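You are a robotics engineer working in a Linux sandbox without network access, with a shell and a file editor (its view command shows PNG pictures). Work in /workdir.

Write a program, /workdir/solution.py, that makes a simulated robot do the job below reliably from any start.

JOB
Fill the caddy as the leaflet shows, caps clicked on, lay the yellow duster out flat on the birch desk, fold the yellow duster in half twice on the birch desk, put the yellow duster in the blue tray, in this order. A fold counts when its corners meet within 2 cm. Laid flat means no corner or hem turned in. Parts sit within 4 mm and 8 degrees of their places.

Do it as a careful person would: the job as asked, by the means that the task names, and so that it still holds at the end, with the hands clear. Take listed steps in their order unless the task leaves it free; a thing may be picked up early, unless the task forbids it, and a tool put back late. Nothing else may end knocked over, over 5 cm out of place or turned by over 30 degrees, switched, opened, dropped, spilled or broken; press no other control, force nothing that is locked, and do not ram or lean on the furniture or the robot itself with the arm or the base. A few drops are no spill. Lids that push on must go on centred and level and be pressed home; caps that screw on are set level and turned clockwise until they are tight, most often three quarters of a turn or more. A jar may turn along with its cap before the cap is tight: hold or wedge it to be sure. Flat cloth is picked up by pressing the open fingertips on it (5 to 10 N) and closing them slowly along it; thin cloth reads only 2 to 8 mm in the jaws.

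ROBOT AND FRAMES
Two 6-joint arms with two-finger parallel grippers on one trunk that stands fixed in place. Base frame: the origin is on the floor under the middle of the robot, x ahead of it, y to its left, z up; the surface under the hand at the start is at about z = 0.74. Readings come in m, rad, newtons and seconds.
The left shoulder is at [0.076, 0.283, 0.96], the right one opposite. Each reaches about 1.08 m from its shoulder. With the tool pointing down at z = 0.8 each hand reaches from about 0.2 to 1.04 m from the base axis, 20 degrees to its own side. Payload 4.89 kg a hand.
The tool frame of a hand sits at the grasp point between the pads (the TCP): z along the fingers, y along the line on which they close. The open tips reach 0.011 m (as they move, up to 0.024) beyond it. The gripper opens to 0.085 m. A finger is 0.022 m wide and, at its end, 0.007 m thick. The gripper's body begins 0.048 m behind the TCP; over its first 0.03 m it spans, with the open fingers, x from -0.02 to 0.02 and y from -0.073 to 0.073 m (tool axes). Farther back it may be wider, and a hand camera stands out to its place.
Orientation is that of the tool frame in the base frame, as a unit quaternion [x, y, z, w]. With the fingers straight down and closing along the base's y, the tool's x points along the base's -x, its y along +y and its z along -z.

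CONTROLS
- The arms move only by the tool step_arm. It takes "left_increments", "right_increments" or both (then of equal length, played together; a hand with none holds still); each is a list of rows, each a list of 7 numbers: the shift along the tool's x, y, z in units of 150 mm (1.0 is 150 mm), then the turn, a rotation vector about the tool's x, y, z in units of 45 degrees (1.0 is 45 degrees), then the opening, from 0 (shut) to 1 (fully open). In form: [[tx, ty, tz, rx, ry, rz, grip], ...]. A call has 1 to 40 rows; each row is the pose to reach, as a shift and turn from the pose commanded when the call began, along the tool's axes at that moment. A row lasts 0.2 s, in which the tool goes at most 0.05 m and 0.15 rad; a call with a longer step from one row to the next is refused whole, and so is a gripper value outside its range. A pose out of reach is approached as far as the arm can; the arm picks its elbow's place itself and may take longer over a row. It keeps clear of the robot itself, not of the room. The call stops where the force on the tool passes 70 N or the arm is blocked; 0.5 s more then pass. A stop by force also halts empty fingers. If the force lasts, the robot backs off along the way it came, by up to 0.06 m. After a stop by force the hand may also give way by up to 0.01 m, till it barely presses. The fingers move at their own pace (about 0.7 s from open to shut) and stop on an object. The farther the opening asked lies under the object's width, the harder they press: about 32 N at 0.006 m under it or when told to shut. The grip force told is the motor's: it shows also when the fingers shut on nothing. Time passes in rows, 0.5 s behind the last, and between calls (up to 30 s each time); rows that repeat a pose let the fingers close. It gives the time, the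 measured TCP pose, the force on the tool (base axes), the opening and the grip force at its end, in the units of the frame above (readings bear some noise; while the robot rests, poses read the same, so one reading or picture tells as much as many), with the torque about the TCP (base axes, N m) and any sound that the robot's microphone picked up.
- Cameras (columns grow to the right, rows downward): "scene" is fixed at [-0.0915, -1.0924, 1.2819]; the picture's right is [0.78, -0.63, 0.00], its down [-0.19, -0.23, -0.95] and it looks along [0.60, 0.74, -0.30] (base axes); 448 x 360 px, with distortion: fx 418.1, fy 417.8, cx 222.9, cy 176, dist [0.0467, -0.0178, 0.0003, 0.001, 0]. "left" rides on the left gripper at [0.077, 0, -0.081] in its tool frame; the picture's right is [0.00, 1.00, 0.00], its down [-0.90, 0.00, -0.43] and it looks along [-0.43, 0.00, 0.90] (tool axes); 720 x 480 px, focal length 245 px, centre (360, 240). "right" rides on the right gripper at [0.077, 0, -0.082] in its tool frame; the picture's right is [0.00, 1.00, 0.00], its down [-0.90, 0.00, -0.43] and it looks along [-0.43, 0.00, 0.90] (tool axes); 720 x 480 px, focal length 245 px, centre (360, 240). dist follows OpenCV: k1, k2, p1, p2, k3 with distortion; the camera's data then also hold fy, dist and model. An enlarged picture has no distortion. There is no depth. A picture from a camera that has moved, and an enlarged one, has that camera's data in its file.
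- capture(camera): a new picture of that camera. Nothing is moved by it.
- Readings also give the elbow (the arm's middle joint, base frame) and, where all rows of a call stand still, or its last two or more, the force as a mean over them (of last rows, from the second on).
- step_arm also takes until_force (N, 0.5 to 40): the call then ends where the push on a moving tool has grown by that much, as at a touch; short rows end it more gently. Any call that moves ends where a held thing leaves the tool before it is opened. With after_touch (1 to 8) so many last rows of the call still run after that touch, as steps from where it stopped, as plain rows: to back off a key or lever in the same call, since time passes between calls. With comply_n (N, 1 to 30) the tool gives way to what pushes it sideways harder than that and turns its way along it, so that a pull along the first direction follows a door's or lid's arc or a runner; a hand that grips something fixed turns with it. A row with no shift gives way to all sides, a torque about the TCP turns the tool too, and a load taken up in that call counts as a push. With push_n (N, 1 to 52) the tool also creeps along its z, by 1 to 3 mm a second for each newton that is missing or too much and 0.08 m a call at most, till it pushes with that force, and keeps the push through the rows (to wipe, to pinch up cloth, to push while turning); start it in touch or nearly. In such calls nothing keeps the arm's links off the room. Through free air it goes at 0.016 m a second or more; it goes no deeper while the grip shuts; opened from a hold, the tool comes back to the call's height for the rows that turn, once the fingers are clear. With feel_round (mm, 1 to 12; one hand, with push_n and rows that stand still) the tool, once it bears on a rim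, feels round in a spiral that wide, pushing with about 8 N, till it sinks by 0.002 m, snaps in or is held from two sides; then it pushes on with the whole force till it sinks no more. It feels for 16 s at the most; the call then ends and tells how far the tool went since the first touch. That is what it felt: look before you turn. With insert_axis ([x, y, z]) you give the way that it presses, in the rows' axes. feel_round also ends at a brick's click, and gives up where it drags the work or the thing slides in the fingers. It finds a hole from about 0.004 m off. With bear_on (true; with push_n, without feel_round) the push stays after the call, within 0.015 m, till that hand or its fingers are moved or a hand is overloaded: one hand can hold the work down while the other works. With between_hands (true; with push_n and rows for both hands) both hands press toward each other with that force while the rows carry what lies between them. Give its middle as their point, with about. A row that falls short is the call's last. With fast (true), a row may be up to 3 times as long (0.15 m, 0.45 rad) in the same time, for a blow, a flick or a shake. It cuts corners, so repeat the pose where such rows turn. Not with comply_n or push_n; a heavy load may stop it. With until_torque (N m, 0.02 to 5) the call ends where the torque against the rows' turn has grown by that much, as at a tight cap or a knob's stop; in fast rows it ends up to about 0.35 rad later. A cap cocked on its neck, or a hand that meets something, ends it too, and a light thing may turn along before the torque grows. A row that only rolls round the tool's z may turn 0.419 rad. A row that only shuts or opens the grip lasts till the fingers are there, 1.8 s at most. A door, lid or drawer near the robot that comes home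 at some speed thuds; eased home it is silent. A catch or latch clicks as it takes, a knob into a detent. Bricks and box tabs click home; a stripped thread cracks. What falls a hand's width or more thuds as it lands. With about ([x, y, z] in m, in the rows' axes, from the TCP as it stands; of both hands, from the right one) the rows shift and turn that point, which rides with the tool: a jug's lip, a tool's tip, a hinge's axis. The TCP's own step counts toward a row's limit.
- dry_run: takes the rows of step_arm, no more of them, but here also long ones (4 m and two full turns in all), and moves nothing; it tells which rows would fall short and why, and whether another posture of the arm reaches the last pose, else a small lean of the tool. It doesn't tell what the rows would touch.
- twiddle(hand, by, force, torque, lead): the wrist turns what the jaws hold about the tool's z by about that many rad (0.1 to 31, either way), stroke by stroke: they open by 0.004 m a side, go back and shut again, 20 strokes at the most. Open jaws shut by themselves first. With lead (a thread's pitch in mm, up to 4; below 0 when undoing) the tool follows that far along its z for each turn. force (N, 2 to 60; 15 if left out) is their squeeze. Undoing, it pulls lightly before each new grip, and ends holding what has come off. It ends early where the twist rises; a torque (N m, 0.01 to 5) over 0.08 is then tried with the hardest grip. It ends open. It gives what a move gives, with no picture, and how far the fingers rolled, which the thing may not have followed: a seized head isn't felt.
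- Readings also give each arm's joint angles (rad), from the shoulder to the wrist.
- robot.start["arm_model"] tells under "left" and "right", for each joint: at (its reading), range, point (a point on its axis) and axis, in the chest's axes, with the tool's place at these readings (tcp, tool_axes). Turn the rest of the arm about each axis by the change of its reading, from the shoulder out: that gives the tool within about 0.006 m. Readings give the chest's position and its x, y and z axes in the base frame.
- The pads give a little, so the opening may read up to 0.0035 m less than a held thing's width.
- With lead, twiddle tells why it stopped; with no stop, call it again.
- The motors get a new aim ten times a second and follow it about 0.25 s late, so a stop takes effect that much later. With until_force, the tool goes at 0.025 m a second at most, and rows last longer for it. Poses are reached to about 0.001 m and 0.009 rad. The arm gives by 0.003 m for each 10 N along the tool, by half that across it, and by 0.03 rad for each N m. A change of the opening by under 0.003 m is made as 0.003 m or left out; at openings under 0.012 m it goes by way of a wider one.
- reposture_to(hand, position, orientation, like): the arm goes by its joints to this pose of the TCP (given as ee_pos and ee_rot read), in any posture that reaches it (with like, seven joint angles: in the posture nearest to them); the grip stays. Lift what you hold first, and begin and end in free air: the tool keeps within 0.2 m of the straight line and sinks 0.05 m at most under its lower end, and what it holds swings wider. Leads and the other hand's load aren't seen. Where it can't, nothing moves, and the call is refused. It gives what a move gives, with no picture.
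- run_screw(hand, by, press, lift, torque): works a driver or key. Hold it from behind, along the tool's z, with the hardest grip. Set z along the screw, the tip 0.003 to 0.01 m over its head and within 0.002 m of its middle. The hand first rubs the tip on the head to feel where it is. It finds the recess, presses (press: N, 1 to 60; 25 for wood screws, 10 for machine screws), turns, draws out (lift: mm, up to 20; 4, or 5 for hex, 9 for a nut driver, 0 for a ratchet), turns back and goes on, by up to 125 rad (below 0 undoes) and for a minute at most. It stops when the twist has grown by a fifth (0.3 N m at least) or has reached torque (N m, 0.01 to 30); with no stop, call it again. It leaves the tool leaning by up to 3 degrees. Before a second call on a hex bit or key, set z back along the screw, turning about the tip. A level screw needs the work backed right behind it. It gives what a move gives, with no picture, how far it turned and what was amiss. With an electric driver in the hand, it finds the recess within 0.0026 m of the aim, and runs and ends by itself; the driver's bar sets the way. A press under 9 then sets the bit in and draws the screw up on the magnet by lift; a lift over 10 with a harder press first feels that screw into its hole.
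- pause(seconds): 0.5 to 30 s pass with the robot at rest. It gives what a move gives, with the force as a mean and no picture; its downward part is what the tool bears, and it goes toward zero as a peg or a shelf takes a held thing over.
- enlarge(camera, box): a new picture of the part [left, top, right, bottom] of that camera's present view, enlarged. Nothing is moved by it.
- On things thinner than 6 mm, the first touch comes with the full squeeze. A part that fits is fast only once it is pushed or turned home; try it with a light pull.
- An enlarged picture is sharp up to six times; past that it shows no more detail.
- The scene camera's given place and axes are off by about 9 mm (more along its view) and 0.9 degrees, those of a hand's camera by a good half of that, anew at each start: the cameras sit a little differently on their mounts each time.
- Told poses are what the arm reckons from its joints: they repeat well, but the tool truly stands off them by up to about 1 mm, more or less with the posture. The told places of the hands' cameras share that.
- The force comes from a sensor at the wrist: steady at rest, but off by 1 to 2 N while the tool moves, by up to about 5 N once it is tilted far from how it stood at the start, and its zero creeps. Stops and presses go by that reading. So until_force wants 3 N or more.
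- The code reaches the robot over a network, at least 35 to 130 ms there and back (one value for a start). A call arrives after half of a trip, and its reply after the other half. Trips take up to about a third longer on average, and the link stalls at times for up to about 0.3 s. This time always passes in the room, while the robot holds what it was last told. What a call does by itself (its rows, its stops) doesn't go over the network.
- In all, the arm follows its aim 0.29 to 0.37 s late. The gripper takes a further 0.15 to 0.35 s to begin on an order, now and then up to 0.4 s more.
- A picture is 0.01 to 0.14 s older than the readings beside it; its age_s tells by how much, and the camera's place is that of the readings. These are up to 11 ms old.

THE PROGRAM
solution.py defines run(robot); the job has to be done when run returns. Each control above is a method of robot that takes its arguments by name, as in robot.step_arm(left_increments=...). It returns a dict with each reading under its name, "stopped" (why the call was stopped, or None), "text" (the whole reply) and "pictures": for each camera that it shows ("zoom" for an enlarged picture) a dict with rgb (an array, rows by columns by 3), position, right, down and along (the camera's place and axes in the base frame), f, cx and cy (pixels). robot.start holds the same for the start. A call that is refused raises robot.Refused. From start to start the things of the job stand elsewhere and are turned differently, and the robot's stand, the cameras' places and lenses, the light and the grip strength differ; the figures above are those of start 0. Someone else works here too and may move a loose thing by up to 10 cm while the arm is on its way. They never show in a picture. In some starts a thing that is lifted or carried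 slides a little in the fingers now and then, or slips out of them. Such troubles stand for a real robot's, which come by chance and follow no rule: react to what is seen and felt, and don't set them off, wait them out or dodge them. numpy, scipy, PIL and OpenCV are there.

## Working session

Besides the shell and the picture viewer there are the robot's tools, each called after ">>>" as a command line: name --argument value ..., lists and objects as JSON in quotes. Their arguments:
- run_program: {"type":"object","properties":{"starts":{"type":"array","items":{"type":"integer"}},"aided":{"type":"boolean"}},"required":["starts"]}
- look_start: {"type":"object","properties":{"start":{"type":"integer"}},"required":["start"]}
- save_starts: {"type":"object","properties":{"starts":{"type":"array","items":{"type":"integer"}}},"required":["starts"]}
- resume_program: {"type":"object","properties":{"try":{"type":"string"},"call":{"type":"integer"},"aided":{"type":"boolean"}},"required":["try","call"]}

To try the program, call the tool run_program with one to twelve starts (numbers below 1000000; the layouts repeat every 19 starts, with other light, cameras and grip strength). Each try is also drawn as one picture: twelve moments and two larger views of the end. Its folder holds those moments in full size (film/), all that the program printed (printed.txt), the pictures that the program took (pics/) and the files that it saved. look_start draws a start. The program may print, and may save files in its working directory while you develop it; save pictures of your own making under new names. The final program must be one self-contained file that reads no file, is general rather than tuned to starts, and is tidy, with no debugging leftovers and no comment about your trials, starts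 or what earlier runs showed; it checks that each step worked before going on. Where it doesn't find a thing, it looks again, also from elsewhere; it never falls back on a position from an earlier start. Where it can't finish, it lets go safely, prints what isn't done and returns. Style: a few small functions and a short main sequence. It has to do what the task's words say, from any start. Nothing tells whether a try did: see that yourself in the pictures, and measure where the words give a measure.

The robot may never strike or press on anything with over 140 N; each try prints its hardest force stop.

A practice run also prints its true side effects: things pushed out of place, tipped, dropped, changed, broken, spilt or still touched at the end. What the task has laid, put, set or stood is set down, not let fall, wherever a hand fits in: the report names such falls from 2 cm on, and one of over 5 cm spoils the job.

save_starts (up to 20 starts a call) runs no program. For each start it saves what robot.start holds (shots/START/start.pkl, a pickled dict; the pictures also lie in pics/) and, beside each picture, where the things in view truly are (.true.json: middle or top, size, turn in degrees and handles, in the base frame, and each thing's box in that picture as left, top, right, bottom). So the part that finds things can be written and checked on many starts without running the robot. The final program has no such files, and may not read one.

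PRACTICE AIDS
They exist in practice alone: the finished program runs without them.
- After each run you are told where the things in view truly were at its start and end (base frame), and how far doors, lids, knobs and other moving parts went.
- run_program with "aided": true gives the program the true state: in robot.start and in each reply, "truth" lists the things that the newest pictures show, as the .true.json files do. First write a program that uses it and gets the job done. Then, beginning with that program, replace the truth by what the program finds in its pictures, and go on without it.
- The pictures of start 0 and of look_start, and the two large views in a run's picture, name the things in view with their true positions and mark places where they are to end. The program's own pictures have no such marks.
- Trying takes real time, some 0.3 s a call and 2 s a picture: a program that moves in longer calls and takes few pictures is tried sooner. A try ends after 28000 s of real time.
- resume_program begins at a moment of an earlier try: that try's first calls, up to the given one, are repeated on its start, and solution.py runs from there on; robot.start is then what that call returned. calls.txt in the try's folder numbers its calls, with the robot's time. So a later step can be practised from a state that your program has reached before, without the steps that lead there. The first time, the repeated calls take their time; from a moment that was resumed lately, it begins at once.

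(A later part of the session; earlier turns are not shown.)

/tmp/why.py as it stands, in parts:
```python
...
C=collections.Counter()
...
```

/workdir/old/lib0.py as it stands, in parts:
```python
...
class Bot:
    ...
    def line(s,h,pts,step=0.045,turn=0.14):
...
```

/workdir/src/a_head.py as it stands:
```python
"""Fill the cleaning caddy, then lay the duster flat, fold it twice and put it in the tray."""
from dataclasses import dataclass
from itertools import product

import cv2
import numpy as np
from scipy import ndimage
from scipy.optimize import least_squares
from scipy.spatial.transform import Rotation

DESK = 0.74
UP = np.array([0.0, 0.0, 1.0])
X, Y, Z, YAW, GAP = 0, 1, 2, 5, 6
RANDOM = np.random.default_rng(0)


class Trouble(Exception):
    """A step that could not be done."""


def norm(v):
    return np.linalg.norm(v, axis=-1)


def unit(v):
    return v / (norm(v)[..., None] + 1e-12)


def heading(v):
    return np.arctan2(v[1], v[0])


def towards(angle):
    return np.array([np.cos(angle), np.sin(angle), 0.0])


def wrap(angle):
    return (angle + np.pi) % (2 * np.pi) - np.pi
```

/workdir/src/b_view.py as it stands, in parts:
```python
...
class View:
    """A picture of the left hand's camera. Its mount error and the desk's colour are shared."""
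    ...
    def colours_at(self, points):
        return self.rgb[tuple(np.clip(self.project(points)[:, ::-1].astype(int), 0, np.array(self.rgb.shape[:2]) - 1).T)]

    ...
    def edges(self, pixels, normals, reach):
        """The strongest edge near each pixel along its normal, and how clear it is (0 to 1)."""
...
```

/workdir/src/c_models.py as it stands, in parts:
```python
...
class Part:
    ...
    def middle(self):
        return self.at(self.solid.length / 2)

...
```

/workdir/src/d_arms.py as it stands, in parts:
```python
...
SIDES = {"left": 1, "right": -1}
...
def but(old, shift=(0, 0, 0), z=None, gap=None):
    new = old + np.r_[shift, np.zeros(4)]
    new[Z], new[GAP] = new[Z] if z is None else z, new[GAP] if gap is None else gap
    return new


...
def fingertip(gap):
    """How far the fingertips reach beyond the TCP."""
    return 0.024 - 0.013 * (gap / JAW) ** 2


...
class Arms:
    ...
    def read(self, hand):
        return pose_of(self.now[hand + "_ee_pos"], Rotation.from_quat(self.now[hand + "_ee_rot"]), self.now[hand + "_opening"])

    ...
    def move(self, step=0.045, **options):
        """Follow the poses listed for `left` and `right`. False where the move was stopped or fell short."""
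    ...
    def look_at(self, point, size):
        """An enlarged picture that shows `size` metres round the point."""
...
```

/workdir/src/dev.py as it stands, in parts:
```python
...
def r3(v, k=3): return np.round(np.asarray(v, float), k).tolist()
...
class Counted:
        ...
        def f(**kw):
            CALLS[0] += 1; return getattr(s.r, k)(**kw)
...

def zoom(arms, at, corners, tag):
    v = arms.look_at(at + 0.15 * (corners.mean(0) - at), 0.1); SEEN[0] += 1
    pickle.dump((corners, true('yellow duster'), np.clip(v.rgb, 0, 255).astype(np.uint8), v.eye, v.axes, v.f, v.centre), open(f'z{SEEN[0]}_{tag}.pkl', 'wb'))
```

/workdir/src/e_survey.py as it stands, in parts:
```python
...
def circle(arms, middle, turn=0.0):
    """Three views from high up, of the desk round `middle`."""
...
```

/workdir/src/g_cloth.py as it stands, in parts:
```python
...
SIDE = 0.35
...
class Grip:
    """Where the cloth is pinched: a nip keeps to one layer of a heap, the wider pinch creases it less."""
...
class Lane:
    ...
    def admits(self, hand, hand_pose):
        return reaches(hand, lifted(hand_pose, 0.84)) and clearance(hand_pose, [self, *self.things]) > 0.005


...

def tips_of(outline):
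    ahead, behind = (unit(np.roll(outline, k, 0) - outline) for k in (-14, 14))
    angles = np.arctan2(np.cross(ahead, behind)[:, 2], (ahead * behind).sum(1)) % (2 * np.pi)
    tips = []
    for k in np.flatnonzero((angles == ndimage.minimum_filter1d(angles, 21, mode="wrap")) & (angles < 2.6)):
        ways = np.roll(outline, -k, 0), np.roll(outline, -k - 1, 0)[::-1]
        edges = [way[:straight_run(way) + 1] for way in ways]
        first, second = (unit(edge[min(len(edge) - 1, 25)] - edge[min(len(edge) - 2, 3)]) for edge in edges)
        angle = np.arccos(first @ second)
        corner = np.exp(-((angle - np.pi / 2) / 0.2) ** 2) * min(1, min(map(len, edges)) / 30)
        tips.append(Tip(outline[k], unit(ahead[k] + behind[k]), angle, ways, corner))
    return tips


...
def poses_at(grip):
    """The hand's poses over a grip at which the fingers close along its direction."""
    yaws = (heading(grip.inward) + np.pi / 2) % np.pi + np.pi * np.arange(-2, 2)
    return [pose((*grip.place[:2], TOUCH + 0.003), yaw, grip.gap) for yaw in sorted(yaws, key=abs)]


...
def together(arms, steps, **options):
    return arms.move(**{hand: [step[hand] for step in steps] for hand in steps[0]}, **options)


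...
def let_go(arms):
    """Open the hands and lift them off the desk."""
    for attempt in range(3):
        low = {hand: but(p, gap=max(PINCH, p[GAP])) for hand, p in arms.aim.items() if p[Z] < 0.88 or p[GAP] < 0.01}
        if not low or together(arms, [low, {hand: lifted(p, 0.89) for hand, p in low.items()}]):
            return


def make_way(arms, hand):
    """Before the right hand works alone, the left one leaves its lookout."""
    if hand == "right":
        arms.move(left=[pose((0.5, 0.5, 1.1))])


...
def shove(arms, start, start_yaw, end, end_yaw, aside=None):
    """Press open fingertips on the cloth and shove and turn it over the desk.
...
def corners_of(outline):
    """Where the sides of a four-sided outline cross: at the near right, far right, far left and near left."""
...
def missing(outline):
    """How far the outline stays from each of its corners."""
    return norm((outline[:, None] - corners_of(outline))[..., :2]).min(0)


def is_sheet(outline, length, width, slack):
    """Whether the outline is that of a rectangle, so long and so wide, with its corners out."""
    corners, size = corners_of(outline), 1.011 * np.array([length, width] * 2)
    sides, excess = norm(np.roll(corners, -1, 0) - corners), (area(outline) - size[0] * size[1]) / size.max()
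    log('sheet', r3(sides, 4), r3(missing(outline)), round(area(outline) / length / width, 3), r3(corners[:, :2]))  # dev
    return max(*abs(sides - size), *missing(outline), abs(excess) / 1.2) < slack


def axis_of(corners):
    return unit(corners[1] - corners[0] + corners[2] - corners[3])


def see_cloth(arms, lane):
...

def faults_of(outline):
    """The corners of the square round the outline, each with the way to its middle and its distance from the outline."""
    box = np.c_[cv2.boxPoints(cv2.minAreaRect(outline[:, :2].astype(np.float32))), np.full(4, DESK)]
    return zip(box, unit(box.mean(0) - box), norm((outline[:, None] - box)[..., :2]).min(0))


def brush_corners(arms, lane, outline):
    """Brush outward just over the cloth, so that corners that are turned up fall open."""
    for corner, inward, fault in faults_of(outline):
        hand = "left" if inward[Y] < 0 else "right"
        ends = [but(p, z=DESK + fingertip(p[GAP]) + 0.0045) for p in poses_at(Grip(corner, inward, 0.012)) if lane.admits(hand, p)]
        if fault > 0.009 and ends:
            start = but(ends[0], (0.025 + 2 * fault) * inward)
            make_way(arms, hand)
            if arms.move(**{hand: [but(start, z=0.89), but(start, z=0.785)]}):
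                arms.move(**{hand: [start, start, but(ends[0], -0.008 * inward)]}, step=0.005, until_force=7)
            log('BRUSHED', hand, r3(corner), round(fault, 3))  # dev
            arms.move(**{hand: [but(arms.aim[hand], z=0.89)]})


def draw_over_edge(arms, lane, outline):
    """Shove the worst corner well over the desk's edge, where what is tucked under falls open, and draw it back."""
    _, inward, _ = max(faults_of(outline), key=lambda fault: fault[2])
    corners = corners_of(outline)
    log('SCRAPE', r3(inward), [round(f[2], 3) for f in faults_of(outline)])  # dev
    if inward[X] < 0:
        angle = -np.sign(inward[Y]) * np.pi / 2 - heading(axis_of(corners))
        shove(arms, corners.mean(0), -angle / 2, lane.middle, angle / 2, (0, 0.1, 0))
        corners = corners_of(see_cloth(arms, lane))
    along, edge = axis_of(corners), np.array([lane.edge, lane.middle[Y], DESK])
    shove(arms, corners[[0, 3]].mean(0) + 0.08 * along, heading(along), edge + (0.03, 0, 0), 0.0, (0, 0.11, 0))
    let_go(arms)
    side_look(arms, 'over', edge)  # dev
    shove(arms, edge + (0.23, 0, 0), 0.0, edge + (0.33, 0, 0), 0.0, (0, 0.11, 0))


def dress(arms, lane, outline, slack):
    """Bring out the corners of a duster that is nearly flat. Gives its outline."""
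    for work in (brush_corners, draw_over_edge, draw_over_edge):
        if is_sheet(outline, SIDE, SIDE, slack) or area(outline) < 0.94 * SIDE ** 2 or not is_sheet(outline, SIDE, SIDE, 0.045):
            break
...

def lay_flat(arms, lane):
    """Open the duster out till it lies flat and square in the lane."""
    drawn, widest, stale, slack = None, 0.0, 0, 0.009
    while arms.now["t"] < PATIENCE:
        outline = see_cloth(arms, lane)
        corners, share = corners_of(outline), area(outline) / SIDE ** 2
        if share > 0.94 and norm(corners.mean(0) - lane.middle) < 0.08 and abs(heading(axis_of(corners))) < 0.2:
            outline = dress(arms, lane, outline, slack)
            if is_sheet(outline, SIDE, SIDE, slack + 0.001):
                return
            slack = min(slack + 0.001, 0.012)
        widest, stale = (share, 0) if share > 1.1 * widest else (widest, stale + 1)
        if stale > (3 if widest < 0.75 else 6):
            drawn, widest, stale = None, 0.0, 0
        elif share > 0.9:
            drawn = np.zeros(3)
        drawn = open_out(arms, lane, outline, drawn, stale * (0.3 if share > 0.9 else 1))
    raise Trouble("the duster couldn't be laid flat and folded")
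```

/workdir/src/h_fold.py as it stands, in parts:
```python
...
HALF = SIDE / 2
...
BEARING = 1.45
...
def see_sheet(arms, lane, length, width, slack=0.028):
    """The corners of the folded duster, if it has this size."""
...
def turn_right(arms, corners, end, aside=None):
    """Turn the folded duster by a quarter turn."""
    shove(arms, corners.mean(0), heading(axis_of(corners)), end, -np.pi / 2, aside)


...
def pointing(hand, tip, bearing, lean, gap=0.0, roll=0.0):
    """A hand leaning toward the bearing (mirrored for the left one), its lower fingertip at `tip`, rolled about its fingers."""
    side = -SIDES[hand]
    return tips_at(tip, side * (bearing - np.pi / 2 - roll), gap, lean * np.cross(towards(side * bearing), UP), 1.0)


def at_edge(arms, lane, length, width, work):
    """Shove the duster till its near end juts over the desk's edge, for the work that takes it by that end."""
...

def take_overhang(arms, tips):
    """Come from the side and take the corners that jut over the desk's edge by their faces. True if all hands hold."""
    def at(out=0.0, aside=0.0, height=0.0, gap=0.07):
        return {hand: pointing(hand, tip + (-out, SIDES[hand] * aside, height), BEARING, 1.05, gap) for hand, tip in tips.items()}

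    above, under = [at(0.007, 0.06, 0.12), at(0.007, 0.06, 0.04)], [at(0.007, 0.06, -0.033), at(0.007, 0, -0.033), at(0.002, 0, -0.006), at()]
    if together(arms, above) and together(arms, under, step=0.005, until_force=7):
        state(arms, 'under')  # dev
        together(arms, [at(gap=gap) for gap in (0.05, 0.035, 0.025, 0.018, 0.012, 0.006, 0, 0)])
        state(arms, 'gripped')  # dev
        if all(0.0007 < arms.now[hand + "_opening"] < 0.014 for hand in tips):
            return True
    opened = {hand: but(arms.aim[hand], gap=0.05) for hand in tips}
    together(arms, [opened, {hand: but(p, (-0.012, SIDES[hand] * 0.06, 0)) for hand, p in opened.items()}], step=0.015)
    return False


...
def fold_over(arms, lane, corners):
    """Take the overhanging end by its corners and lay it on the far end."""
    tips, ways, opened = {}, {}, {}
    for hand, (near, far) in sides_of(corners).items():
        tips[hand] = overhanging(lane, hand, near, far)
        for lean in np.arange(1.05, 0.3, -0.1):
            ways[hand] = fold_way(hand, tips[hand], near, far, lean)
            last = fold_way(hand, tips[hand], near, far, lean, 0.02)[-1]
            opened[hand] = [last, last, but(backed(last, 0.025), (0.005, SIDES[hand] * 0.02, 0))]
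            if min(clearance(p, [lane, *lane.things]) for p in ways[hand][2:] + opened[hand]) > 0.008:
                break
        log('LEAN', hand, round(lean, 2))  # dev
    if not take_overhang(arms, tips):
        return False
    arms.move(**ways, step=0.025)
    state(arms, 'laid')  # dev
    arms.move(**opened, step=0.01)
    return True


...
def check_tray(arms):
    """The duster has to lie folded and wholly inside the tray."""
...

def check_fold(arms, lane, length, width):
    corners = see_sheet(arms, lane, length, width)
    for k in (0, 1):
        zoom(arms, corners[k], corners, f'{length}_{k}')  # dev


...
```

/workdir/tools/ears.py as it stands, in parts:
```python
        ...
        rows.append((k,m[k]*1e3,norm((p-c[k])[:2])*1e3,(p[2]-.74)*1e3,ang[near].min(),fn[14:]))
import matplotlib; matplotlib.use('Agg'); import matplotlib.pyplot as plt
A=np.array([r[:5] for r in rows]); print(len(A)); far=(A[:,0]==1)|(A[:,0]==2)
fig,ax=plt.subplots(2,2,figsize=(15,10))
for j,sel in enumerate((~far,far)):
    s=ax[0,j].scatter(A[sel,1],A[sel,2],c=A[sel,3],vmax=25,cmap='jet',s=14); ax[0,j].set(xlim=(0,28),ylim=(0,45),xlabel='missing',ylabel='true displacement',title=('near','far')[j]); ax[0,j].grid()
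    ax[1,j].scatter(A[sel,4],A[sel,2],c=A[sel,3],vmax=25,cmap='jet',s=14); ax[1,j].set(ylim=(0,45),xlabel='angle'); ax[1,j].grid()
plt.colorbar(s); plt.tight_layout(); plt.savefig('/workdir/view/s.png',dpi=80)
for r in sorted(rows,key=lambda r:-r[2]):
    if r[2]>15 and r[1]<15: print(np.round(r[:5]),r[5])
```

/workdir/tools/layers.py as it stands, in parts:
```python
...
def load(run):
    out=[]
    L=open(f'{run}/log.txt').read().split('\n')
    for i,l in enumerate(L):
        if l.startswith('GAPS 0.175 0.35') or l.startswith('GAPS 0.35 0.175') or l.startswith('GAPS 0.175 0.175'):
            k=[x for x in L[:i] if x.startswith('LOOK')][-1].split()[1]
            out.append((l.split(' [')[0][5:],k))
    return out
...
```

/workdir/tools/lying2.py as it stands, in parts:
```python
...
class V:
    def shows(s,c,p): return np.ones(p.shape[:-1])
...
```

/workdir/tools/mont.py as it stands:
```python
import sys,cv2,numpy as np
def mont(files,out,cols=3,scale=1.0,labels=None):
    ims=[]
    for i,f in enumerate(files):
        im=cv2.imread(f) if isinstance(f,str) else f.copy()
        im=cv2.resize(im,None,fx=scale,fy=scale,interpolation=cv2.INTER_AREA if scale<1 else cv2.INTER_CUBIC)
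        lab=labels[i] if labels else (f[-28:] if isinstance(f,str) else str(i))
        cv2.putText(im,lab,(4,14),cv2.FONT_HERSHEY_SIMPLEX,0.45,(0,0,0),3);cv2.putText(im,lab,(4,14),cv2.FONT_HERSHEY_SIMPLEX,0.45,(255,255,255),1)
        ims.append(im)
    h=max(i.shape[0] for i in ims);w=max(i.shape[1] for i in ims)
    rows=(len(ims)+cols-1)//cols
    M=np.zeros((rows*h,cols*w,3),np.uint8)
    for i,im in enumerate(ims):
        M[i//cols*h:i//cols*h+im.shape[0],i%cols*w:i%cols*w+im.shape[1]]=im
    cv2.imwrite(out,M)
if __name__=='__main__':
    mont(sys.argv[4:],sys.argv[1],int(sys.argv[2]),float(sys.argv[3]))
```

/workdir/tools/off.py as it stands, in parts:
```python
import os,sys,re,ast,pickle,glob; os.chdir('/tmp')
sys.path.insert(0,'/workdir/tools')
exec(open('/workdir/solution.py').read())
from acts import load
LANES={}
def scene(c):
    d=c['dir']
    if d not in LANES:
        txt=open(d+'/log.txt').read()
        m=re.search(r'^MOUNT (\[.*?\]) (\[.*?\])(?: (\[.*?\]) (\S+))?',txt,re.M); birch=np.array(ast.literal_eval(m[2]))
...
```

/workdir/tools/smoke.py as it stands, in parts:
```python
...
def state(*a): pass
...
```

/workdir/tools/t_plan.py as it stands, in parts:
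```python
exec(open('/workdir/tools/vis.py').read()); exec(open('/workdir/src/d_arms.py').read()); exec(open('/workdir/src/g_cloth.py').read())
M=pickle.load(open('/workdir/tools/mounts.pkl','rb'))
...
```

```bash
cd /workdir && python3 - <<'E'
s=open('tools/ears.py').read()
i=s.index('import matplotlib'); j=s.index('for r in sorted(rows')
s=s[:i]+'''A=np.array([r[:5] for r in rows]); print(len(A)); far=(A[:,0]==1)|(A[:,0]==2)
def sc(x,y,z,x0,x1,step,title):
    im=np.full((450,700,3),255,np.uint8); X_=lambda v:int(40+(v-x0)/(x1-x0)*640); Y_=lambda v:int(420-v*9)
    for v in np.arange(x0,x1+1,step): cv2.line(im,(X_(v),0),(X_(v),420),(220,)*3); cv2.putText(im,str(int(v)),(X_(v)-8,440),0,.45,(0,0,0))
    for v in range(0,46,5): cv2.line(im,(40,Y_(v)),(700,Y_(v)),(220,)*3); cv2.putText(im,str(v),(10,Y_(v)+4),0,.45,(0,0,0))
    for a,b,c in zip(x,y,z): cv2.circle(im,(X_(a),Y_(b)),3,(200,0,0) if c<3 else (0,160,0) if c<14 else (0,0,255),-1)
    cv2.putText(im,title,(300,15),0,.6,(0,0,0)); return im
cv2.imwrite('/workdir/view/s.png',np.hstack([np.vstack([sc(A[s,1],A[s,2],A[s,3],0,28,2,t+' missing'),sc(A[s,4],A[s,2],A[s,3],70,160,10,t+' angle')]) for s,t in ((~far,'near'),(far,'far'))]))
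'''+s[j:]
open('tools/ears.py','w').write(s)
E
python3 tools/ears.py
```

```text
1400
[  1.  11.  42.   2. 115.] 036_start17/o93.pkl
[  1.  14.  33.  23. 119.] 036_start12/o49.pkl
[  1.  14.  29.  21. 134.] 036_start17/o101.pkl
[  1.  14.  29.  21. 136.] 036_start17/o100.pkl
[  1.  15.  29.   1. 121.] 038_start1/o11.pkl
[  1.  15.  29.   1. 131.] 036_start13/o111.pkl
[  2.  14.  27.  15. 131.] 036_start12/o166.pkl
[  2.  13.  27.  15. 132.] 036_start12/o165.pkl
[  1.  15.  27.   1. 108.] 032_start10/o32.pkl
[  2.  11.  27.  15. 122.] 036_start12/o167.pkl
[  1.  13.  27.  21. 127.] 036_start17/o96.pkl
[  1.  14.  27.  17. 138.] 036_start12/o132.pkl
[  2.  12.  26.  14. 129.] 036_start12/o164.pkl
[ 1. 12. 25.  1. 99.] 039_start23/o23.pkl
[  3.  15.  24.   1. 135.] 036_start13/o110.pkl
[  2.   9.  24.  13. 127.] 036_start12/o163.pkl
[  0.  13.  24.   1. 107.] 036_start12/o49.pkl
[  3.  11.  24.  18. 132.] 041_start19/o8.pkl
[  0.  11.  24.  20. 114.] 032_start10/o36.pkl
[  2.   9.  24.  15. 128.] 036_start12/o168.pkl
[  0.  12.  23.  21. 127.] 036_start8/o102.pkl
[  0.  14.  23.  17. 137.] 036_start13/o101.pkl
[  0.  10.  23.   1. 108.] 038_start4/o8.pkl
[  1.  15.  22.   1. 124.] 036_start12/o149.pkl
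[  0.  13.  22.  17. 137.] 036_start13/o100.pkl
[  1.  15.  22.   1. 122.] 036_start12/o148.pkl
[  0.  15.  22.   1. 121.] 036_start8/o39.pkl
[  2.   8.  22.   1. 116.] 036_start13/o88.pkl
[  2.  13.  22.  16. 134.] 039_start20/o30.pkl
[  3.  12.  22.  14. 131.] 038_start1/o11.pkl
[  0.  14.  22.   1. 122.] 036_start8/o40.pkl
[  2.  12.  22.  16. 132.] 039_start20/o31.pkl
[  1.  15.  22.   1. 128.] 036_start13/o75.pkl
[  1.  11.  21.  14. 120.] 036_start17/o52.pkl
[  2.  12.  21.   1. 132.] 036_start9/o44.pkl
[  3.  12.  20.  14. 136.] 038_start1/o10.pkl
[  3.  13.  20.  16. 133.] 036_start13/o168.pkl
[  2.  12.  20.  14. 107.] 036_start12/o177.pkl
[  3.  13.  20.  16. 132.] 036_start13/o169.pkl
[  2.   9.  20.  17. 122.] 032_start4/o22.pkl
[  1.   8.  19.   1. 110.] 038_start7/o13.pkl
[  0.  12.  19.   1. 105.] 036_start12/o53.pkl
[  0.  12.  19.   1. 101.] 036_start12/o52.pkl
[ 3. 12. 19.  1. 89.] 042_start46/o6.pkl
[  1.  14.  19.   1. 132.] 036_start13/o95.pkl
[  1.   8.  19.   1. 112.] 038_start7/o14.pkl
[ 1. 13. 19. 10. 85.] 036_start14/o43.pkl
[  2.  10.  18.  13. 111.] 032_start10/o36.pkl
[ 3.  9. 18. 27. 98.] 036_start13/o68.pkl
[ 2.  3. 18.  1. 95.] 038_start18/o4.pkl
[  2.  12.  18.  11. 127.] 036_start13/o101.pkl
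[  2.  12.  18.  11. 125.] 036_start13/o100.pkl
[  2.  15.  18.  10. 121.] 036_start8/o76.pkl
[  0.  12.  18.  13. 124.] 041_start19/o21.pkl
[  2.  14.  18.  10. 122.] 036_start8/o75.pkl
[  0.   6.  18.  19. 121.] 036_start9/o47.pkl
[  0.  13.  17.   1. 101.] 036_start7/o23.pkl
[  0.  10.  17.  16. 121.] 036_start8/o101.pkl
[  1.  10.  17.   2. 100.] 036_start8/o102.pkl
[  2.   7.  17.  16. 128.] 036_start17/o139.pkl
[  0.  12.  17.  21. 126.] 042_start44/o15.pkl
[  1.  13.  17.   1. 130.] 036_start13/o78.pkl
[  1.  13.  17.   1. 128.] 036_start13/o77.pkl
[  2.  13.  17.   1. 124.] 036_start10/o26.pkl
[  3.  12.  17.  12. 115.] 041_start19/o11.pkl
[  3.   9.  16.  15. 130.] 041_start19/o10.pkl
[  0.  10.  16.  21. 129.] 032_start1/o36.pkl
[  3.  14.  16.   1. 110.] 036_start9/o47.pkl
[  0.  14.  16.   8. 131.] 036_start13/o68.pkl
[  0.  11.  16.  21. 124.] 042_start44/o17.pkl
[  3.   8.  16.  18. 130.] 039_start20/o26.pkl
[  0.  10.  16.   2. 109.] 036_start13/o39.pkl
[  0.  13.  15.  20. 123.] 042_start44/o13.pkl
[  0.  11.  15.  11. 125.] 042_start40/o7.pkl
[  1.  13.  15.   1. 136.] 036_start13/o94.pkl
[  2.   5.  15.   1. 125.] 036_start10/o29.pkl
[  1.  11.  15.  15. 139.] 036_start17/o199.pkl
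[  1.  12.  15.  15. 138.] 036_start17/o200.pkl
[ 0.  7. 15. 10. 96.] 036_start11/o24.pkl
```

View /workdir/view/s.png

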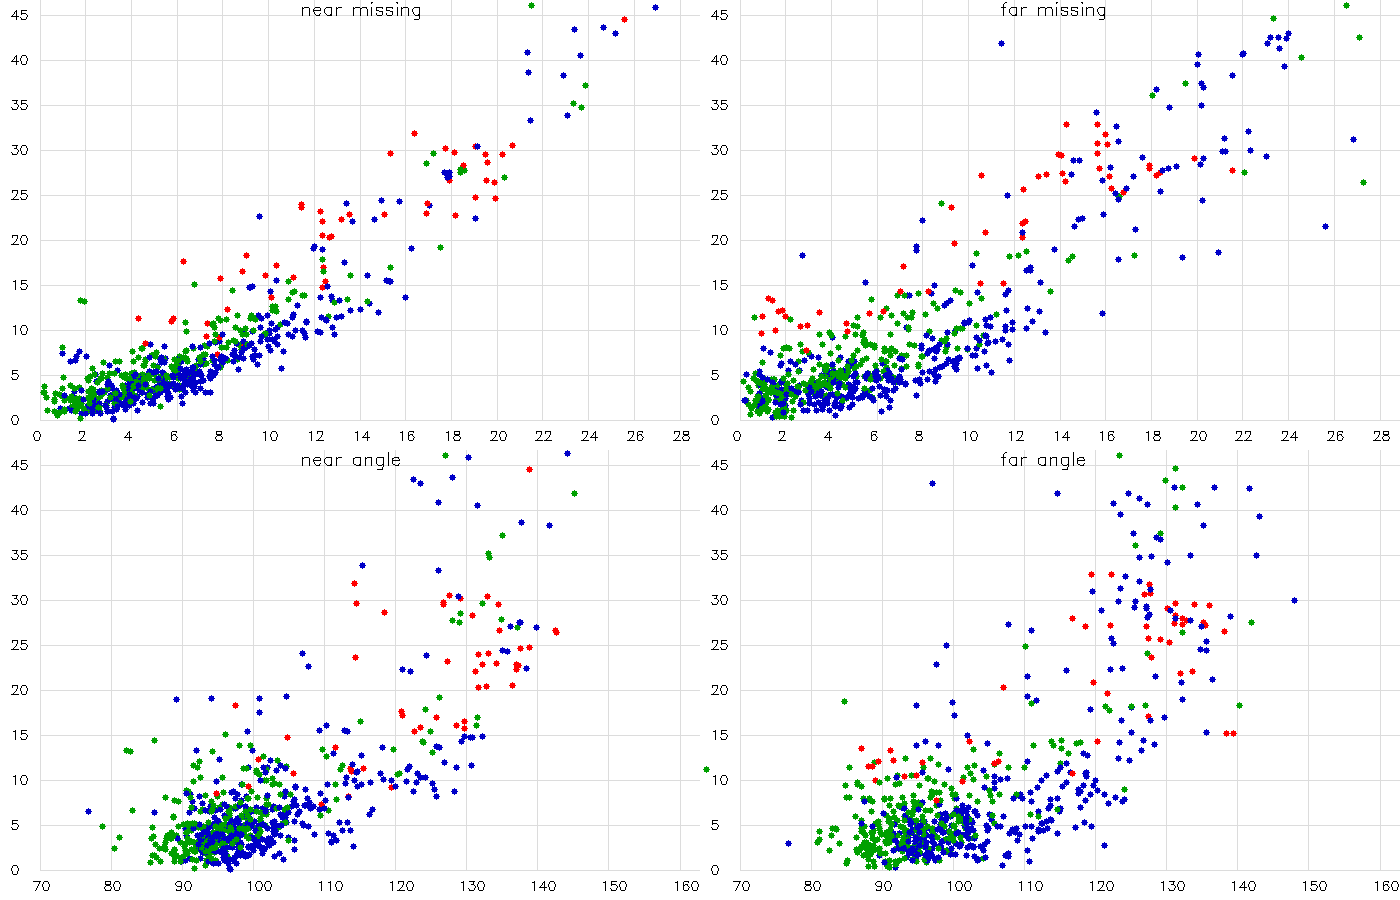

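```bash
cd /workdir && cat > tools/band.py <<'E'
exec(open('/workdir/tools/off.py').read())
from mont import mont
def log(*a): pass
def mk(rgb,eye,axes,f,c):
    v=View.__new__(View); v.rgb=rgb.astype(np.float32); v.told_eye=eye; v.told_axes=axes; v.f=f; v.centre=c; v.masks={}; return v
def measure(view,corners,k,thr):
    ways = unit(corners[[k - 1, k + 1]] - corners[k])
    steps = np.arange(-0.008, 0.045, 0.0005)
    points = corners[k] + 0.002 * UP + steps[:, None, None] * ways[0] + steps[:, None] * ways[1]
    light = np.log(view.colours_at(points.reshape(-1, 3))[:, 0] + 1).reshape(len(steps), -1)
    inside = ndimage.binary_erosion(view.shows("yellow", points) == 1, iterations=6)
    R=[np.where(inside,9*ndimage.gaussian_filter(L,(3,4),order=(2,0)),0) for L,inside in ((light,inside),(light.T,inside.T))]
    return [[steps[(r>t).any(1)].max(initial=0) for r in R] for t in thr], R, light
ims=[];labs=[]
thr=(0.008,0.011,0.014,0.018)
for run in sorted(glob.glob('/workdir/runs/04[2-9]_start*')):
    txt=open(run+'/log.txt').read(); m=re.search(r'^MOUNT (\[.*?\]) (\[.*?\])',txt,re.M)
    if not m: continue
    View.birch=np.array(ast.literal_eval(m[2]))
    for fn in sorted(glob.glob(run+'/z*.pkl'),key=lambda s:int(re.search(r'/z(\d+)',s)[1])):
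        if '0.175_1' in fn: continue
        corners,d,*a=pickle.load(open(fn,'rb')); k=int(fn[-5]); res,R,light=measure(mk(*a),corners,k,thr)
        if d: C=np.array(d['own_corners']); C=C[norm(C-corners[k])<0.1]; tg=round(1e3*norm(C[:,None]-C).max())
        else: tg=None
        print(fn[14:],'true',tg,[tuple(int(round(x*1e3)) for x in r) for r in res],'peak',round(max(r.max() for r in R),3),'noise',round(max(r[60:95,60:95].max() for r in R),4))
for run in sorted(glob.glob('/workdir/runs/03[89]_start*')):
    txt=open(run+'/log.txt').read(); m=re.search(r'^MOUNT (\[.*?\]) (\[.*?\])',txt,re.M); View.birch=np.array(ast.literal_eval(m[2])); L=txt.split('\n')
    for tag,nth,ks in (('GAPS 0.35 0.175',0,(0,1)),('GAPS 0.175 0.175',1,(0,))):
        I=[i for i,l in enumerate(L) if l.startswith(tag)]
        if len(I)>nth:
            n=[x for x in L[:I[nth]] if x.startswith('LOOK')][-1].split()[1]; o,d,*a=pickle.load(open(f'{run}/o{n}.pkl','rb')); corners=corners_of(o)
            for k in ks:
                res,R,light=measure(mk(*a),corners,k,thr); C=np.array(d['own_corners']); C=C[norm(C-corners[k])<0.1]
                if len(C): print(run[14:],tag[5:],k,'true',round(1e3*norm(C[:,None]-C).max()),[tuple(int(round(x*1e3)) for x in r) for r in res],'peak',round(max(r.max() for r in R),3),'noise',round(max(r[60:95,60:95].max() for r in R),4))
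E
python3 tools/band.py
```

```text
042_start38/z14_0.35_0.pkl true 9 [(36, 41), (36, 33), (0, 27), (0, 0)] peak 0.014 noise 0.014
042_start38/z15_0.35_1.pkl true 7 [(20, 32), (19, 12), (0, 0), (0, 0)] peak 0.012 noise 0.0085
042_start38/z23_0.175_0.pkl true 10 [(41, 31), (41, 5), (4, 5), (4, 4)] peak 0.036 noise 0.0085
042_start39/z25_0.35_0.pkl true 4 [(42, 26), (40, 0), (39, 0), (0, 0)] peak 0.014 noise 0.0097
042_start39/z26_0.35_1.pkl true 6 [(38, 21), (19, 20), (0, 0), (0, 0)] peak 0.013 noise 0.0077
042_start39/z34_0.175_0.pkl true 9 [(35, 39), (35, 3), (0, 3), (0, 3)] peak 0.098 noise 0.0108
042_start40/z19_0.35_0.pkl true 6 [(37, 34), (36, 32), (0, 0), (0, 0)] peak 0.014 noise 0.014
042_start40/z20_0.35_1.pkl true 4 [(40, 25), (0, 13), (0, 0), (0, 0)] peak 0.012 noise 0.0087
042_start40/z28_0.175_0.pkl true 9 [(42, 32), (42, 1), (6, 1), (6, 1)] peak 0.037 noise 0.0083
042_start41/z14_0.35_0.pkl true 6 [(41, 41), (0, 18), (0, 3), (0, 3)] peak 0.027 noise 0.0077
042_start41/z15_0.35_1.pkl true 2 [(0, 36), (0, 0), (0, 0), (0, 0)] peak 0.01 noise 0.0077
042_start41/z23_0.175_0.pkl true 9 [(29, 25), (16, 20), (0, 0), (0, 0)] peak 0.012 noise 0.0104
042_start42/z19_0.35_0.pkl true 8 [(42, 23), (42, 3), (5, 3), (5, 3)] peak 0.079 noise 0.0089
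042_start42/z20_0.35_1.pkl true 6 [(39, 27), (39, 22), (18, 0), (0, 0)] peak 0.015 noise 0.0124
042_start42/z28_0.175_0.pkl true 14 [(40, 38), (0, 30), (0, 0), (0, 0)] peak 0.011 noise 0.0111
042_start43/z22_0.35_0.pkl true 7 [(42, 33), (42, 32), (5, 0), (5, 0)] peak 0.05 noise 0.0139
042_start43/z23_0.35_1.pkl true 5 [(27, 21), (13, 13), (0, 0), (0, 0)] peak 0.014 noise 0.0079
042_start43/z31_0.175_0.pkl true 14 [(42, 40), (41, 39), (6, 6), (6, 6)] peak 0.074 noise 0.0098
042_start45/z15_0.35_0.pkl true 6 [(42, 42), (41, 0), (7, 0), (6, 0)] peak 0.057 noise 0.0095
042_start45/z16_0.35_1.pkl true 3 [(39, 36), (38, 29), (0, 28), (0, 0)] peak 0.015 noise 0.0148
042_start45/z24_0.175_0.pkl true 18 [(34, 37), (34, 15), (0, 14), (0, 6)] peak 0.08 noise 0.0115
042_start48/z15_0.35_0.pkl true 24 [(42, 29), (41, 18), (40, 18), (15, 18)] peak 0.049 noise 0.009
042_start48/z16_0.35_1.pkl true 2 [(36, 24), (18, 20), (0, 0), (0, 0)] peak 0.013 noise 0.009
042_start48/z24_0.175_0.pkl true 25 [(36, 29), (16, 16), (0, 0), (0, 0)] peak 0.012 noise 0.0101
038_start0 0.35 0.175 0 true 9 [(9, 0), (8, 0), (8, 0), (8, 0)] peak 0.034 noise 0.003
038_start0 0.35 0.175 1 true 11 [(0, 9), (0, 8), (0, 8), (0, 8)] peak 0.018 noise 0.0048
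038_start0 0.175 0.175 0 true 10 [(3, 37), (3, 0), (3, 0), (3, 0)] peak 0.044 noise 0.0028
038_start12 0.35 0.175 0 true 2 [(0, 34), (0, 27), (0, 0), (0, 0)] peak 0.011 noise 0.0067
038_start12 0.35 0.175 1 true 8 [(0, 1), (0, 1), (0, 1), (0, 0)] peak 0.028 noise 0.0042
038_start14 0.35 0.175 0 true 5 [(42, 40), (35, 0), (0, 0), (0, 0)] peak 0.014 noise 0.0119
038_start14 0.35 0.175 1 true 14 [(0, 7), (0, 7), (0, 7), (0, 6)] peak 0.029 noise 0.0058
038_start18 0.35 0.175 0 true 2 [(31, 24), (0, 0), (0, 0), (0, 0)] peak 0.01 noise 0.0085
038_start18 0.35 0.175 1 true 3 [(0, 0), (0, 0), (0, 0), (0, 0)] peak 0.007 noise 0.0049
038_start18 0.175 0.175 0 true 7 [(42, 33), (4, 33), (3, 0), (3, 0)] peak 0.036 noise 0.0065
038_start4 0.35 0.175 0 true 21 [(14, 21), (14, 10), (14, 8), (13, 0)] peak 0.026 noise 0.006
038_start4 0.35 0.175 1 true 7 [(0, 0), (0, 0), (0, 0), (0, 0)] peak 0.006 noise 0.0051
038_start4 0.175 0.175 0 true 15 [(36, 11), (2, 11), (2, 0), (2, 0)] peak 0.091 noise 0.0088
038_start7 0.35 0.175 0 true 11 [(10, 34), (10, 34), (10, 34), (10, 0)] peak 0.057 noise 0.0085
038_start7 0.35 0.175 1 true 10 [(0, 41), (0, 5), (0, 5), (0, 5)] peak 0.029 noise 0.01
038_start7 0.175 0.175 0 true 17 [(42, 33), (22, 26), (3, 0), (3, 0)] peak 0.081 noise 0.0129
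039_start16 0.35 0.175 0 true 13 [(40, 24), (8, 0), (7, 0), (7, 0)] peak 0.018 noise 0.0056
039_start16 0.35 0.175 1 true 19 [(0, 17), (0, 17), (0, 16), (0, 0)] peak 0.014 noise 0.0054
039_start16 0.175 0.175 0 true 28 [(38, 5), (13, 0), (13, 0), (12, 0)] peak 0.022 noise 0.0084
039_start19 0.35 0.175 0 true 13 [(42, 33), (6, 20), (6, 15), (6, 0)] peak 0.064 noise 0.0083
039_start19 0.35 0.175 1 true 32 [(7, 34), (7, 33), (6, 17), (0, 16)] peak 0.03 noise 0.0115
039_start19 0.175 0.175 0 true 28 [(42, 26), (41, 11), (10, 11), (10, 11)] peak 0.072 noise 0.0073
039_start20 0.35 0.175 0 true 7 [(35, 5), (21, 5), (0, 5), (0, 5)] peak 0.073 noise 0.008
039_start20 0.35 0.175 1 true 18 [(7, 11), (7, 11), (6, 9), (6, 8)] peak 0.028 noise 0.0066
039_start20 0.175 0.175 0 true 28 [(25, 40), (24, 0), (0, 0), (0, 0)] peak 0.012 noise 0.0083
039_start22 0.35 0.175 0 true 7 [(40, 32), (0, 8), (0, 0), (0, 0)] peak 0.013 noise 0.0074
039_start22 0.35 0.175 1 true 11 [(31, 5), (0, 5), (0, 5), (0, 5)] peak 0.029 noise 0.0053
039_start23 0.35 0.175 0 true 3 [(41, 32), (3, 0), (3, 0), (3, 0)] peak 0.038 noise 0.0046
039_start23 0.35 0.175 1 true 5 [(0, 0), (0, 0), (0, 0), (0, 0)] peak 0.004 noise 0.0037
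```

```bash
cd /workdir && cp -r src old/src_042 && python3 - <<'E'
g=open('src/g_cloth.py').read()
g=g.replace('''def tips_of(outline):
    ahead, behind = (unit(np.roll(outline, k, 0) - outline) for k in (-14, 14))
    angles = np.arctan2(np.cross(ahead, behind)[:, 2], (ahead * behind).sum(1)) % (2 * np.pi)
    tips = []
''','''def bends_of(outline):
    """The inner angle at each point of the outline, and the direction that halves it."""
    ahead, behind = (unit(np.roll(outline, k, 0) - outline) for k in (-14, 14))
    return np.arctan2(np.cross(ahead, behind)[:, 2], (ahead * behind).sum(1)) % (2 * np.pi), unit(ahead + behind)


def tips_of(outline):
    tips, (angles, inwards) = [], bends_of(outline)
''').replace('unit(ahead[k] + behind[k]), angle','inwards[k], angle')
g=g.replace('''    """How far the outline stays from each of its corners."""
    return norm((outline[:, None] - corners_of(outline))[..., :2]).min(0)
''','''    """How far the outline stays from each of its corners; a blunt corner counts for more."""
    distances = norm((outline[:, None] - corners_of(outline))[..., :2])
    angles = np.where(distances < distances.min(0) + 0.02, bends_of(outline)[0][:, None], np.pi).min(0)
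    return distances.min(0) + 0.014 * np.maximum(angles - 1.85, 0)
''')
i=g.index('def faults_of'); j=g.index('def lay_flat')
g=g[:i]+'''def faults_of(outline):
    """Each corner with the way to the middle, and how far the cloth falls short of a full square there."""
    corners, box = corners_of(outline), cv2.boxPoints(cv2.minAreaRect(outline[:, :2].astype(np.float32)))
    return list(zip(corners, unit(corners.mean(0) - corners), missing(outline) + norm(corners[:, None, :2] - box).min(1) / 2))


def brush_corners(arms, lane, outline):
    """Brush outward just over the cloth, so that corners that are turned up fall open. Gives the new outline."""
    for k in range(4):
        corner, inward, fault = faults_of(outline)[k]
        hand, grip = "left" if inward[Y] < 0 else "right", Grip(corner + 0.01 * inward, inward, 0.012)
        ends = [but(p, z=DESK + fingertip(p[GAP]) + 0.0045) for p in poses_at(grip) if lane.admits(hand, p)]
        if 0.011 < fault < 0.055 and ends:
            start = but(ends[0], (0.02 + 1.4 * fault) * inward)
            make_way(arms, hand)
            if arms.move(**{hand: [but(start, z=0.89), but(start, z=0.785)]}):
                arms.move(**{hand: [start, start, ends[0], but(ends[0], -0.004 * UP)]}, step=0.005, until_force=7)
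            log('BRUSHED', hand, r3(corner), round(fault, 3))  # dev
            arms.move(**{hand: [but(arms.aim[hand], z=0.89)]})
            outline = see_cloth(arms, lane)
    return outline


def draw_over_edge(arms, lane, outline):
    """Shove the worst corner well over the desk's edge, where what is tucked under falls open, and draw the duster back."""
    _, inward, fault = max(faults_of(outline), key=lambda fault: fault[2])
    corners, overhang = corners_of(outline), np.clip(0.025 + 1.4 * fault, 0.05, 0.08)
    log('SCRAPE', r3(inward), [round(f[2], 3) for f in faults_of(outline)])  # dev
    if inward[X] < 0 and fault > 0.016:
        angle = -np.sign(inward[Y]) * np.pi / 2 - heading(axis_of(corners))
        shove(arms, corners.mean(0), -angle / 2, lane.middle, angle / 2, (0, 0.1, 0))
        corners = corners_of(see_cloth(arms, lane))
    along, edge = axis_of(corners), np.array([lane.edge, lane.middle[Y], DESK])
    shove(arms, corners[[0, 3]].mean(0) + (overhang + 0.03) * along, heading(along), edge + (0.03, 0, 0), 0.0, (0, 0.11, 0))
    let_go(arms)
    shove(arms, edge + (0.28 - overhang, 0, 0), 0.0, edge + (0.33, 0, 0), 0.0, (0, 0.11, 0))
    return see_cloth(arms, lane)


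def dress(arms, lane, outline, slack):
    """Bring out the corners of a duster that is nearly flat, and draw it smooth. Gives its outline."""
    for work, good in zip((brush_corners, draw_over_edge) * 2, (0.009, 0.009, slack, slack)):
        if is_sheet(outline, SIDE, SIDE, 0.05) and not is_sheet(outline, SIDE, SIDE, good):
            outline = work(arms, lane, outline)
    return outline


'''+g[j:]
g=g.replace('None, 0.0, 0, 0.009\n','None, 0.0, 0, 0.0125\n').replace('slack + 0.001):','slack):').replace('min(slack + 0.001, 0.012)','min(slack + 0.001, 0.018)')
open('src/g_cloth.py','w').write(g)
h=open('src/h_fold.py').read()
h=h.replace('''def take_overhang(arms, tips):
    """Come from the side and take the corners that jut over the desk's edge by their faces. True if all hands hold."""
    def at(out=0.0, aside=0.0, height=0.0, gap=0.07):
        return {hand: pointing(hand, tip + (-out, SIDES[hand] * aside, height), BEARING, 1.05, gap) for hand, tip in tips.items()}

    above, under = [at(0.007, 0.06, 0.12), at(0.007, 0.06, 0.04)], [at(0.007, 0.06, -0.033), at(0.007, 0, -0.033), at(0.002, 0, -0.006), at()]
    if together(arms, above) and together(arms, under, step=0.005, until_force=7):
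        state(arms, 'under')  # dev
        together(arms, [at(gap=gap) for gap in (0.05, 0.035, 0.025, 0.018, 0.012, 0.006, 0, 0)])
''','''def take_overhang(arms, tips, slide=0.0):
    """Come from the side and take the corners that jut over the desk's edge by their faces. True if all hands hold.

    As they close, the fingers draw back by `slide`, which strokes a curled corner open.
    """
    def at(out=0.0, aside=0.0, height=0.0, gap=0.07):
        deeper = slide * np.clip((gap - 0.004) / 0.018, 0, 1)
        return {hand: pointing(hand, tip + (-out, SIDES[hand] * (aside - 0.87 * deeper), max(height - deeper / 2, -0.033)), BEARING, 1.05, gap)
                for hand, tip in tips.items()}

    above, under = [at(0.007, 0.06, 0.12), at(0.007, 0.06, 0.04)], [at(0.007, 0.06, -0.033), at(0.007, 0, -0.033), at(0.002, 0, -0.006), at()]
    if together(arms, above) and together(arms, under, step=0.005, until_force=7):
        state(arms, 'under')  # dev
        together(arms, [at(gap=gap) for gap in (0.05, 0.035, 0.025, 0.02, 0.016, 0.012, 0.008, 0.004, 0, 0)])
''')
h=h.replace("    if not take_overhang(arms, tips):","    if not take_overhang(arms, tips, 0.012 if norm(corners[3] - corners[0]) > 1.5 * HALF else 0.0):")
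i=h.index('def check_fold')
h=h[:i]+'''def shortfall(view, corners, k):
    """How far the top layer ends from this corner, by the lines of shadow along its edges."""
    first, second = unit(corners[[k - 1, k + 1]] - corners[k])
    steps = np.arange(-0.008, 0.045, 0.0005)
    points = corners[k] + 0.002 * UP + steps[:, None, None] * first + steps[:, None] * second
    light = np.log(view.colours_at(points.reshape(-1, 3))[:, 0] + 1).reshape(len(steps), -1)
    inside = ndimage.binary_erosion(view.shows("yellow", points) == 1, iterations=6)
    lines = [(inside & (ndimage.gaussian_filter(light, sigma, order) > 0.002)).any(axis)
             for sigma, order, axis in (((3, 4), (2, 0), 1), ((4, 3), (0, 2), 0))]
    return np.hypot(*(steps[line].max(initial=0) for line in lines))


def check_fold(arms, lane, length, slack):
    """The corners of the folded duster, which lie on its right, have to meet."""
    corners = see_sheet(arms, lane, length, HALF)
    for k in (0, 1) if length == SIDE else (0,):
        view = arms.look_at(corners[k] + 0.02 * unit(corners.mean(0) - corners[k]), 0.1)
        zoom(view, corners, f'{length}_{k}'); log('SHORTFALL', round(shortfall(view, corners, k), 4))  # dev
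        if shortfall(view, corners, k) > slack:
            raise Rumpled


def put_duster_away(arms, lane):
    for slack in count(0.012, 0.003):
        try:
            lay_flat(arms, lane)
            at_edge(arms, lane, SIDE, SIDE, fold_over)
            turn_right(arms, see_sheet(arms, lane, HALF, SIDE), lane.middle, (-0.055, 0.085, 0))
            check_fold(arms, lane, SIDE, slack)
            at_edge(arms, lane, SIDE, HALF, fold_over)
            turn_right(arms, see_sheet(arms, lane, HALF, HALF), lane.middle - (0.07, 0, 0))
            check_fold(arms, lane, HALF, slack)
            at_edge(arms, lane, HALF, HALF, stow)
            return check_tray(arms)
        except Rumpled:
            print("The duster doesn't lie as it should; it is laid out again.")
            log('RUMPLED')  # dev
'''
open('src/h_fold.py','w').write(h)
d=open('src/dev.py').read()
d=d.replace('''def zoom(arms, at, corners, tag):
    v = arms.look_at(at + 0.15 * (corners.mean(0) - at), 0.1); SEEN[0] += 1''','''def zoom(v, corners, tag):
    SEEN[0] += 1''')
open('src/dev.py','w').write(d)
a=open('src/a_head.py').read().replace('from itertools import product','from itertools import count, product'); open('src/a_head.py','w').write(a)
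E
grep -n "count" src/[a-h]_*.py | cut -c1-120; bash tools/build.sh z_main.py
cat >> tools/band.py <<'E'
print('--- shortfall')
for run in sorted(glob.glob('/workdir/runs/04[2-9]_start*')):
    txt=open(run+'/log.txt').read(); View.birch=np.array(ast.literal_eval(re.search(r'^MOUNT (\[.*?\]) (\[.*?\])',txt,re.M)[2]))
    print(run[14:],[round(1e3*shortfall(mk(*a[2:]),a[0],int(fn[-5]))) for fn in sorted(glob.glob(run+'/z*.pkl'),key=lambda s:int(re.search(r'/z(\d+)',s)[1])) for a in [pickle.load(open(fn,'rb'))]])
E
python3 tools/band.py | sed -n '/--- short/,$p'; timeout 500 python3 tools/smoke.py 038 2>&1 | grep -E "^(BRUSHED|SCRAPE|t |True|False|Counter|Trace|ok|.*Error)"
```

```text
src/a_head.py:3:from itertools import count, product
src/c_models.py:14:            count = int(norm(high - low) / 0.007) + 1
src/c_models.py:15:            for height, radius in low + np.outer((np.arange(count) + 0.5) / count, high - low):
src/c_models.py:17:                rise, flare = (high - low) * radius * 2 * np.pi / count / len(turns)
src/d_arms.py:78:        counts = np.maximum(norm(legs[..., :3]) / step, (norm(legs[..., 3:5]) + abs(legs[..., YAW])) / 
src/d_arms.py:79:        marks = np.concatenate([k + np.arange(1, count + 1) / count for k, count in enumerate(counts)])
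src/d_arms.py:97:            count = min(40, left_over, np.r_[turned > 2.9, True].argmax())
src/d_arms.py:98:            self.now = self.robot.step_arm(**self.rows({hand: path[:count] for hand, path in paths.item
src/d_arms.py:101:                wanted, reached = path[count - 1], but(self.read(hand), gap=path[count - 1][GAP])
src/d_arms.py:104:                note(self, hand, count, wanted, reached)  # dev
src/d_arms.py:108:            if not arrived or count == left_over:
src/d_arms.py:110:            paths = self.paths({hand: path[count:] for hand, path in paths.items()}, step)
src/f_caddy.py:263:    """Look at the caddy from all round. What doesn't sit in its place counts as loose again."""
src/g_cloth.py:55:        """Whatever is neither bare desk nor duster counts as 3 cm high."""
src/g_cloth.py:91:    for count in range(6, len(points) // 2):
src/g_cloth.py:92:        chord = points[count] - points[0]
src/g_cloth.py:93:        if abs(np.cross(unit(chord), points[:count] - points[0])[:, 2]).max() > 0.003 + 0.03 * norm(ch
src/g_cloth.py:95:    return int(((points[:count] - points[0]) @ unit(points[count * 2 // 3] - points[0])).argmax())
src/g_cloth.py:353:    """How far the outline stays from each of its corners; a blunt corner counts for more."""
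src/h_fold.py:204:    for slack in count(0.012, 0.003):
--- shortfall
042_start38 [0, 0, 6, 0]
042_start39 [0, 0, 3, 5]
042_start40 [0, 0, 6, 0]
042_start41 [3, 0, 0, 0]
042_start42 [6, 0, 0, 0]
042_start43 [5, 0, 8, 3]
042_start44 []
042_start45 [6, 0, 6, 0]
042_start46 []
042_start47 []
042_start48 [23, 0, 0, 0]
042_start49 []
Counter({('side',): 5, ('part',): 3, ('trail',): 2, ('any',): 1})
True 19.900000000000002
BRUSHED left [0.781, 0.313, 0.74] 0.032
SCRAPE [-0.71, -0.704, 0.0] [np.float64(0.005), np.float64(0.005), np.float64(0.032), np.float64(0.001)]
BRUSHED left [0.781, 0.313, 0.74] 0.032
SCRAPE [-0.71, -0.704, 0.0] [np.float64(0.005), np.float64(0.005), np.float64(0.032), np.float64(0.001)]
t 72.2
t 0
BRUSHED right [0.771, -0.039, 0.74] 0.015
BRUSHED left [0.422, 0.298, 0.74] 0.018
SCRAPE [0.731, -0.682, 0.0] [np.float64(0.005), np.float64(0.015), np.float64(0.003), np.float64(0.018)]
BRUSHED right [0.771, -0.039, 0.74] 0.015
BRUSHED left [0.422, 0.298, 0.74] 0.018
SCRAPE [0.731, -0.682, 0.0] [np.float64(0.005), np.float64(0.015), np.float64(0.003), np.float64(0.018)]
t 67.4
BRUSHED right [0.493, -0.055, 0.74] 0.019
SCRAPE [0.642, 0.767, 0.0] [np.float64(0.019), np.float64(0.006), np.float64(0.007), np.float64(0.009)]
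BRUSHED right [0.493, -0.055, 0.74] 0.019
SCRAPE [0.642, 0.767, 0.0] [np.float64(0.019), np.float64(0.006), np.float64(0.007), np.float64(0.009)]
t 54.8
ok
```

```bash
cd /workdir && cat > tools/acc.py <<'E'
exec(open('/workdir/tools/off.py').read())
def log(*a): pass
rows=[]
for fn in glob.glob('/workdir/runs/0[34]*_start*/o*.pkl'):
    try: o,d=pickle.load(open(fn,'rb'))[:2]
    except Exception: continue
    if not isinstance(d,dict) or d['lies_open']<0.9 or 'own_corners' not in d: continue
    C=np.array(d['own_corners']); c=corners_of(o)
    if C[:,2].min()<0.738 or c[:,0].min()<0.395: continue
    s=next((s for s in np.arange(0.005,0.03,0.0005) if is_sheet(o,SIDE,SIDE,s)),1)
    disp=max(norm((C[norm(C-p).argmin()]-p)[:2]) for p in c); side=0.352-norm(C-np.roll(C,1,0)).min()
    rows.append((s,disp,side))
A=np.array(rows)*1e3
for a,b in ((0,7),(7,9),(9,11),(11,12.5),(12.5,14),(14,16),(16,18),(18,22)):
    S=A[(A[:,0]>a+.01)&(A[:,0]<=b+.01)]; print(a,b,len(S),'disp',np.sort(S[:,1]).round().astype(int)[-14:],'median',np.median(S[:,1]).round(),'short side',np.sort(S[:,2]).round().astype(int)[-6:])
E
python3 tools/acc.py
```

```text
0 7 35 disp [ 6  6  6  6  8  8  8  9  9 10 11 11 11 12] median 5.0 short side [ 8  8  9  9 13 13]
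7 9 30 disp [ 8  8  8  8  8  8  9 10 10 10 10 12 19 19] median 7.0 short side [13 13 13 13 18 18]
9 11 24 disp [ 8  8  9  9  9  9 10 10 11 11 11 12 13 13] median 9.0 short side [12 15 15 15 15 16]
11 12.5 21 disp [11 12 12 13 13 13 13 14 14 15 15 15 15 24] median 13.0 short side [22 22 25 25 25 25]
12.5 14 25 disp [12 12 13 13 14 14 14 14 15 15 15 17 20 25] median 12.0 short side [23 25 25 26 30 32]
14 16 22 disp [13 14 14 14 14 15 15 16 16 17 18 23 24 24] median 14.0 short side [26 27 28 29 29 29]
16 18 33 disp [19 20 20 22 22 22 22 23 26 27 27 27 29 33] median 17.0 short side [29 30 30 31 48 55]
18 22 48 disp [27 27 29 29 29 30 31 31 31 31 32 33 33 33] median 23.0 short side [42 45 45 45 47 51]
```

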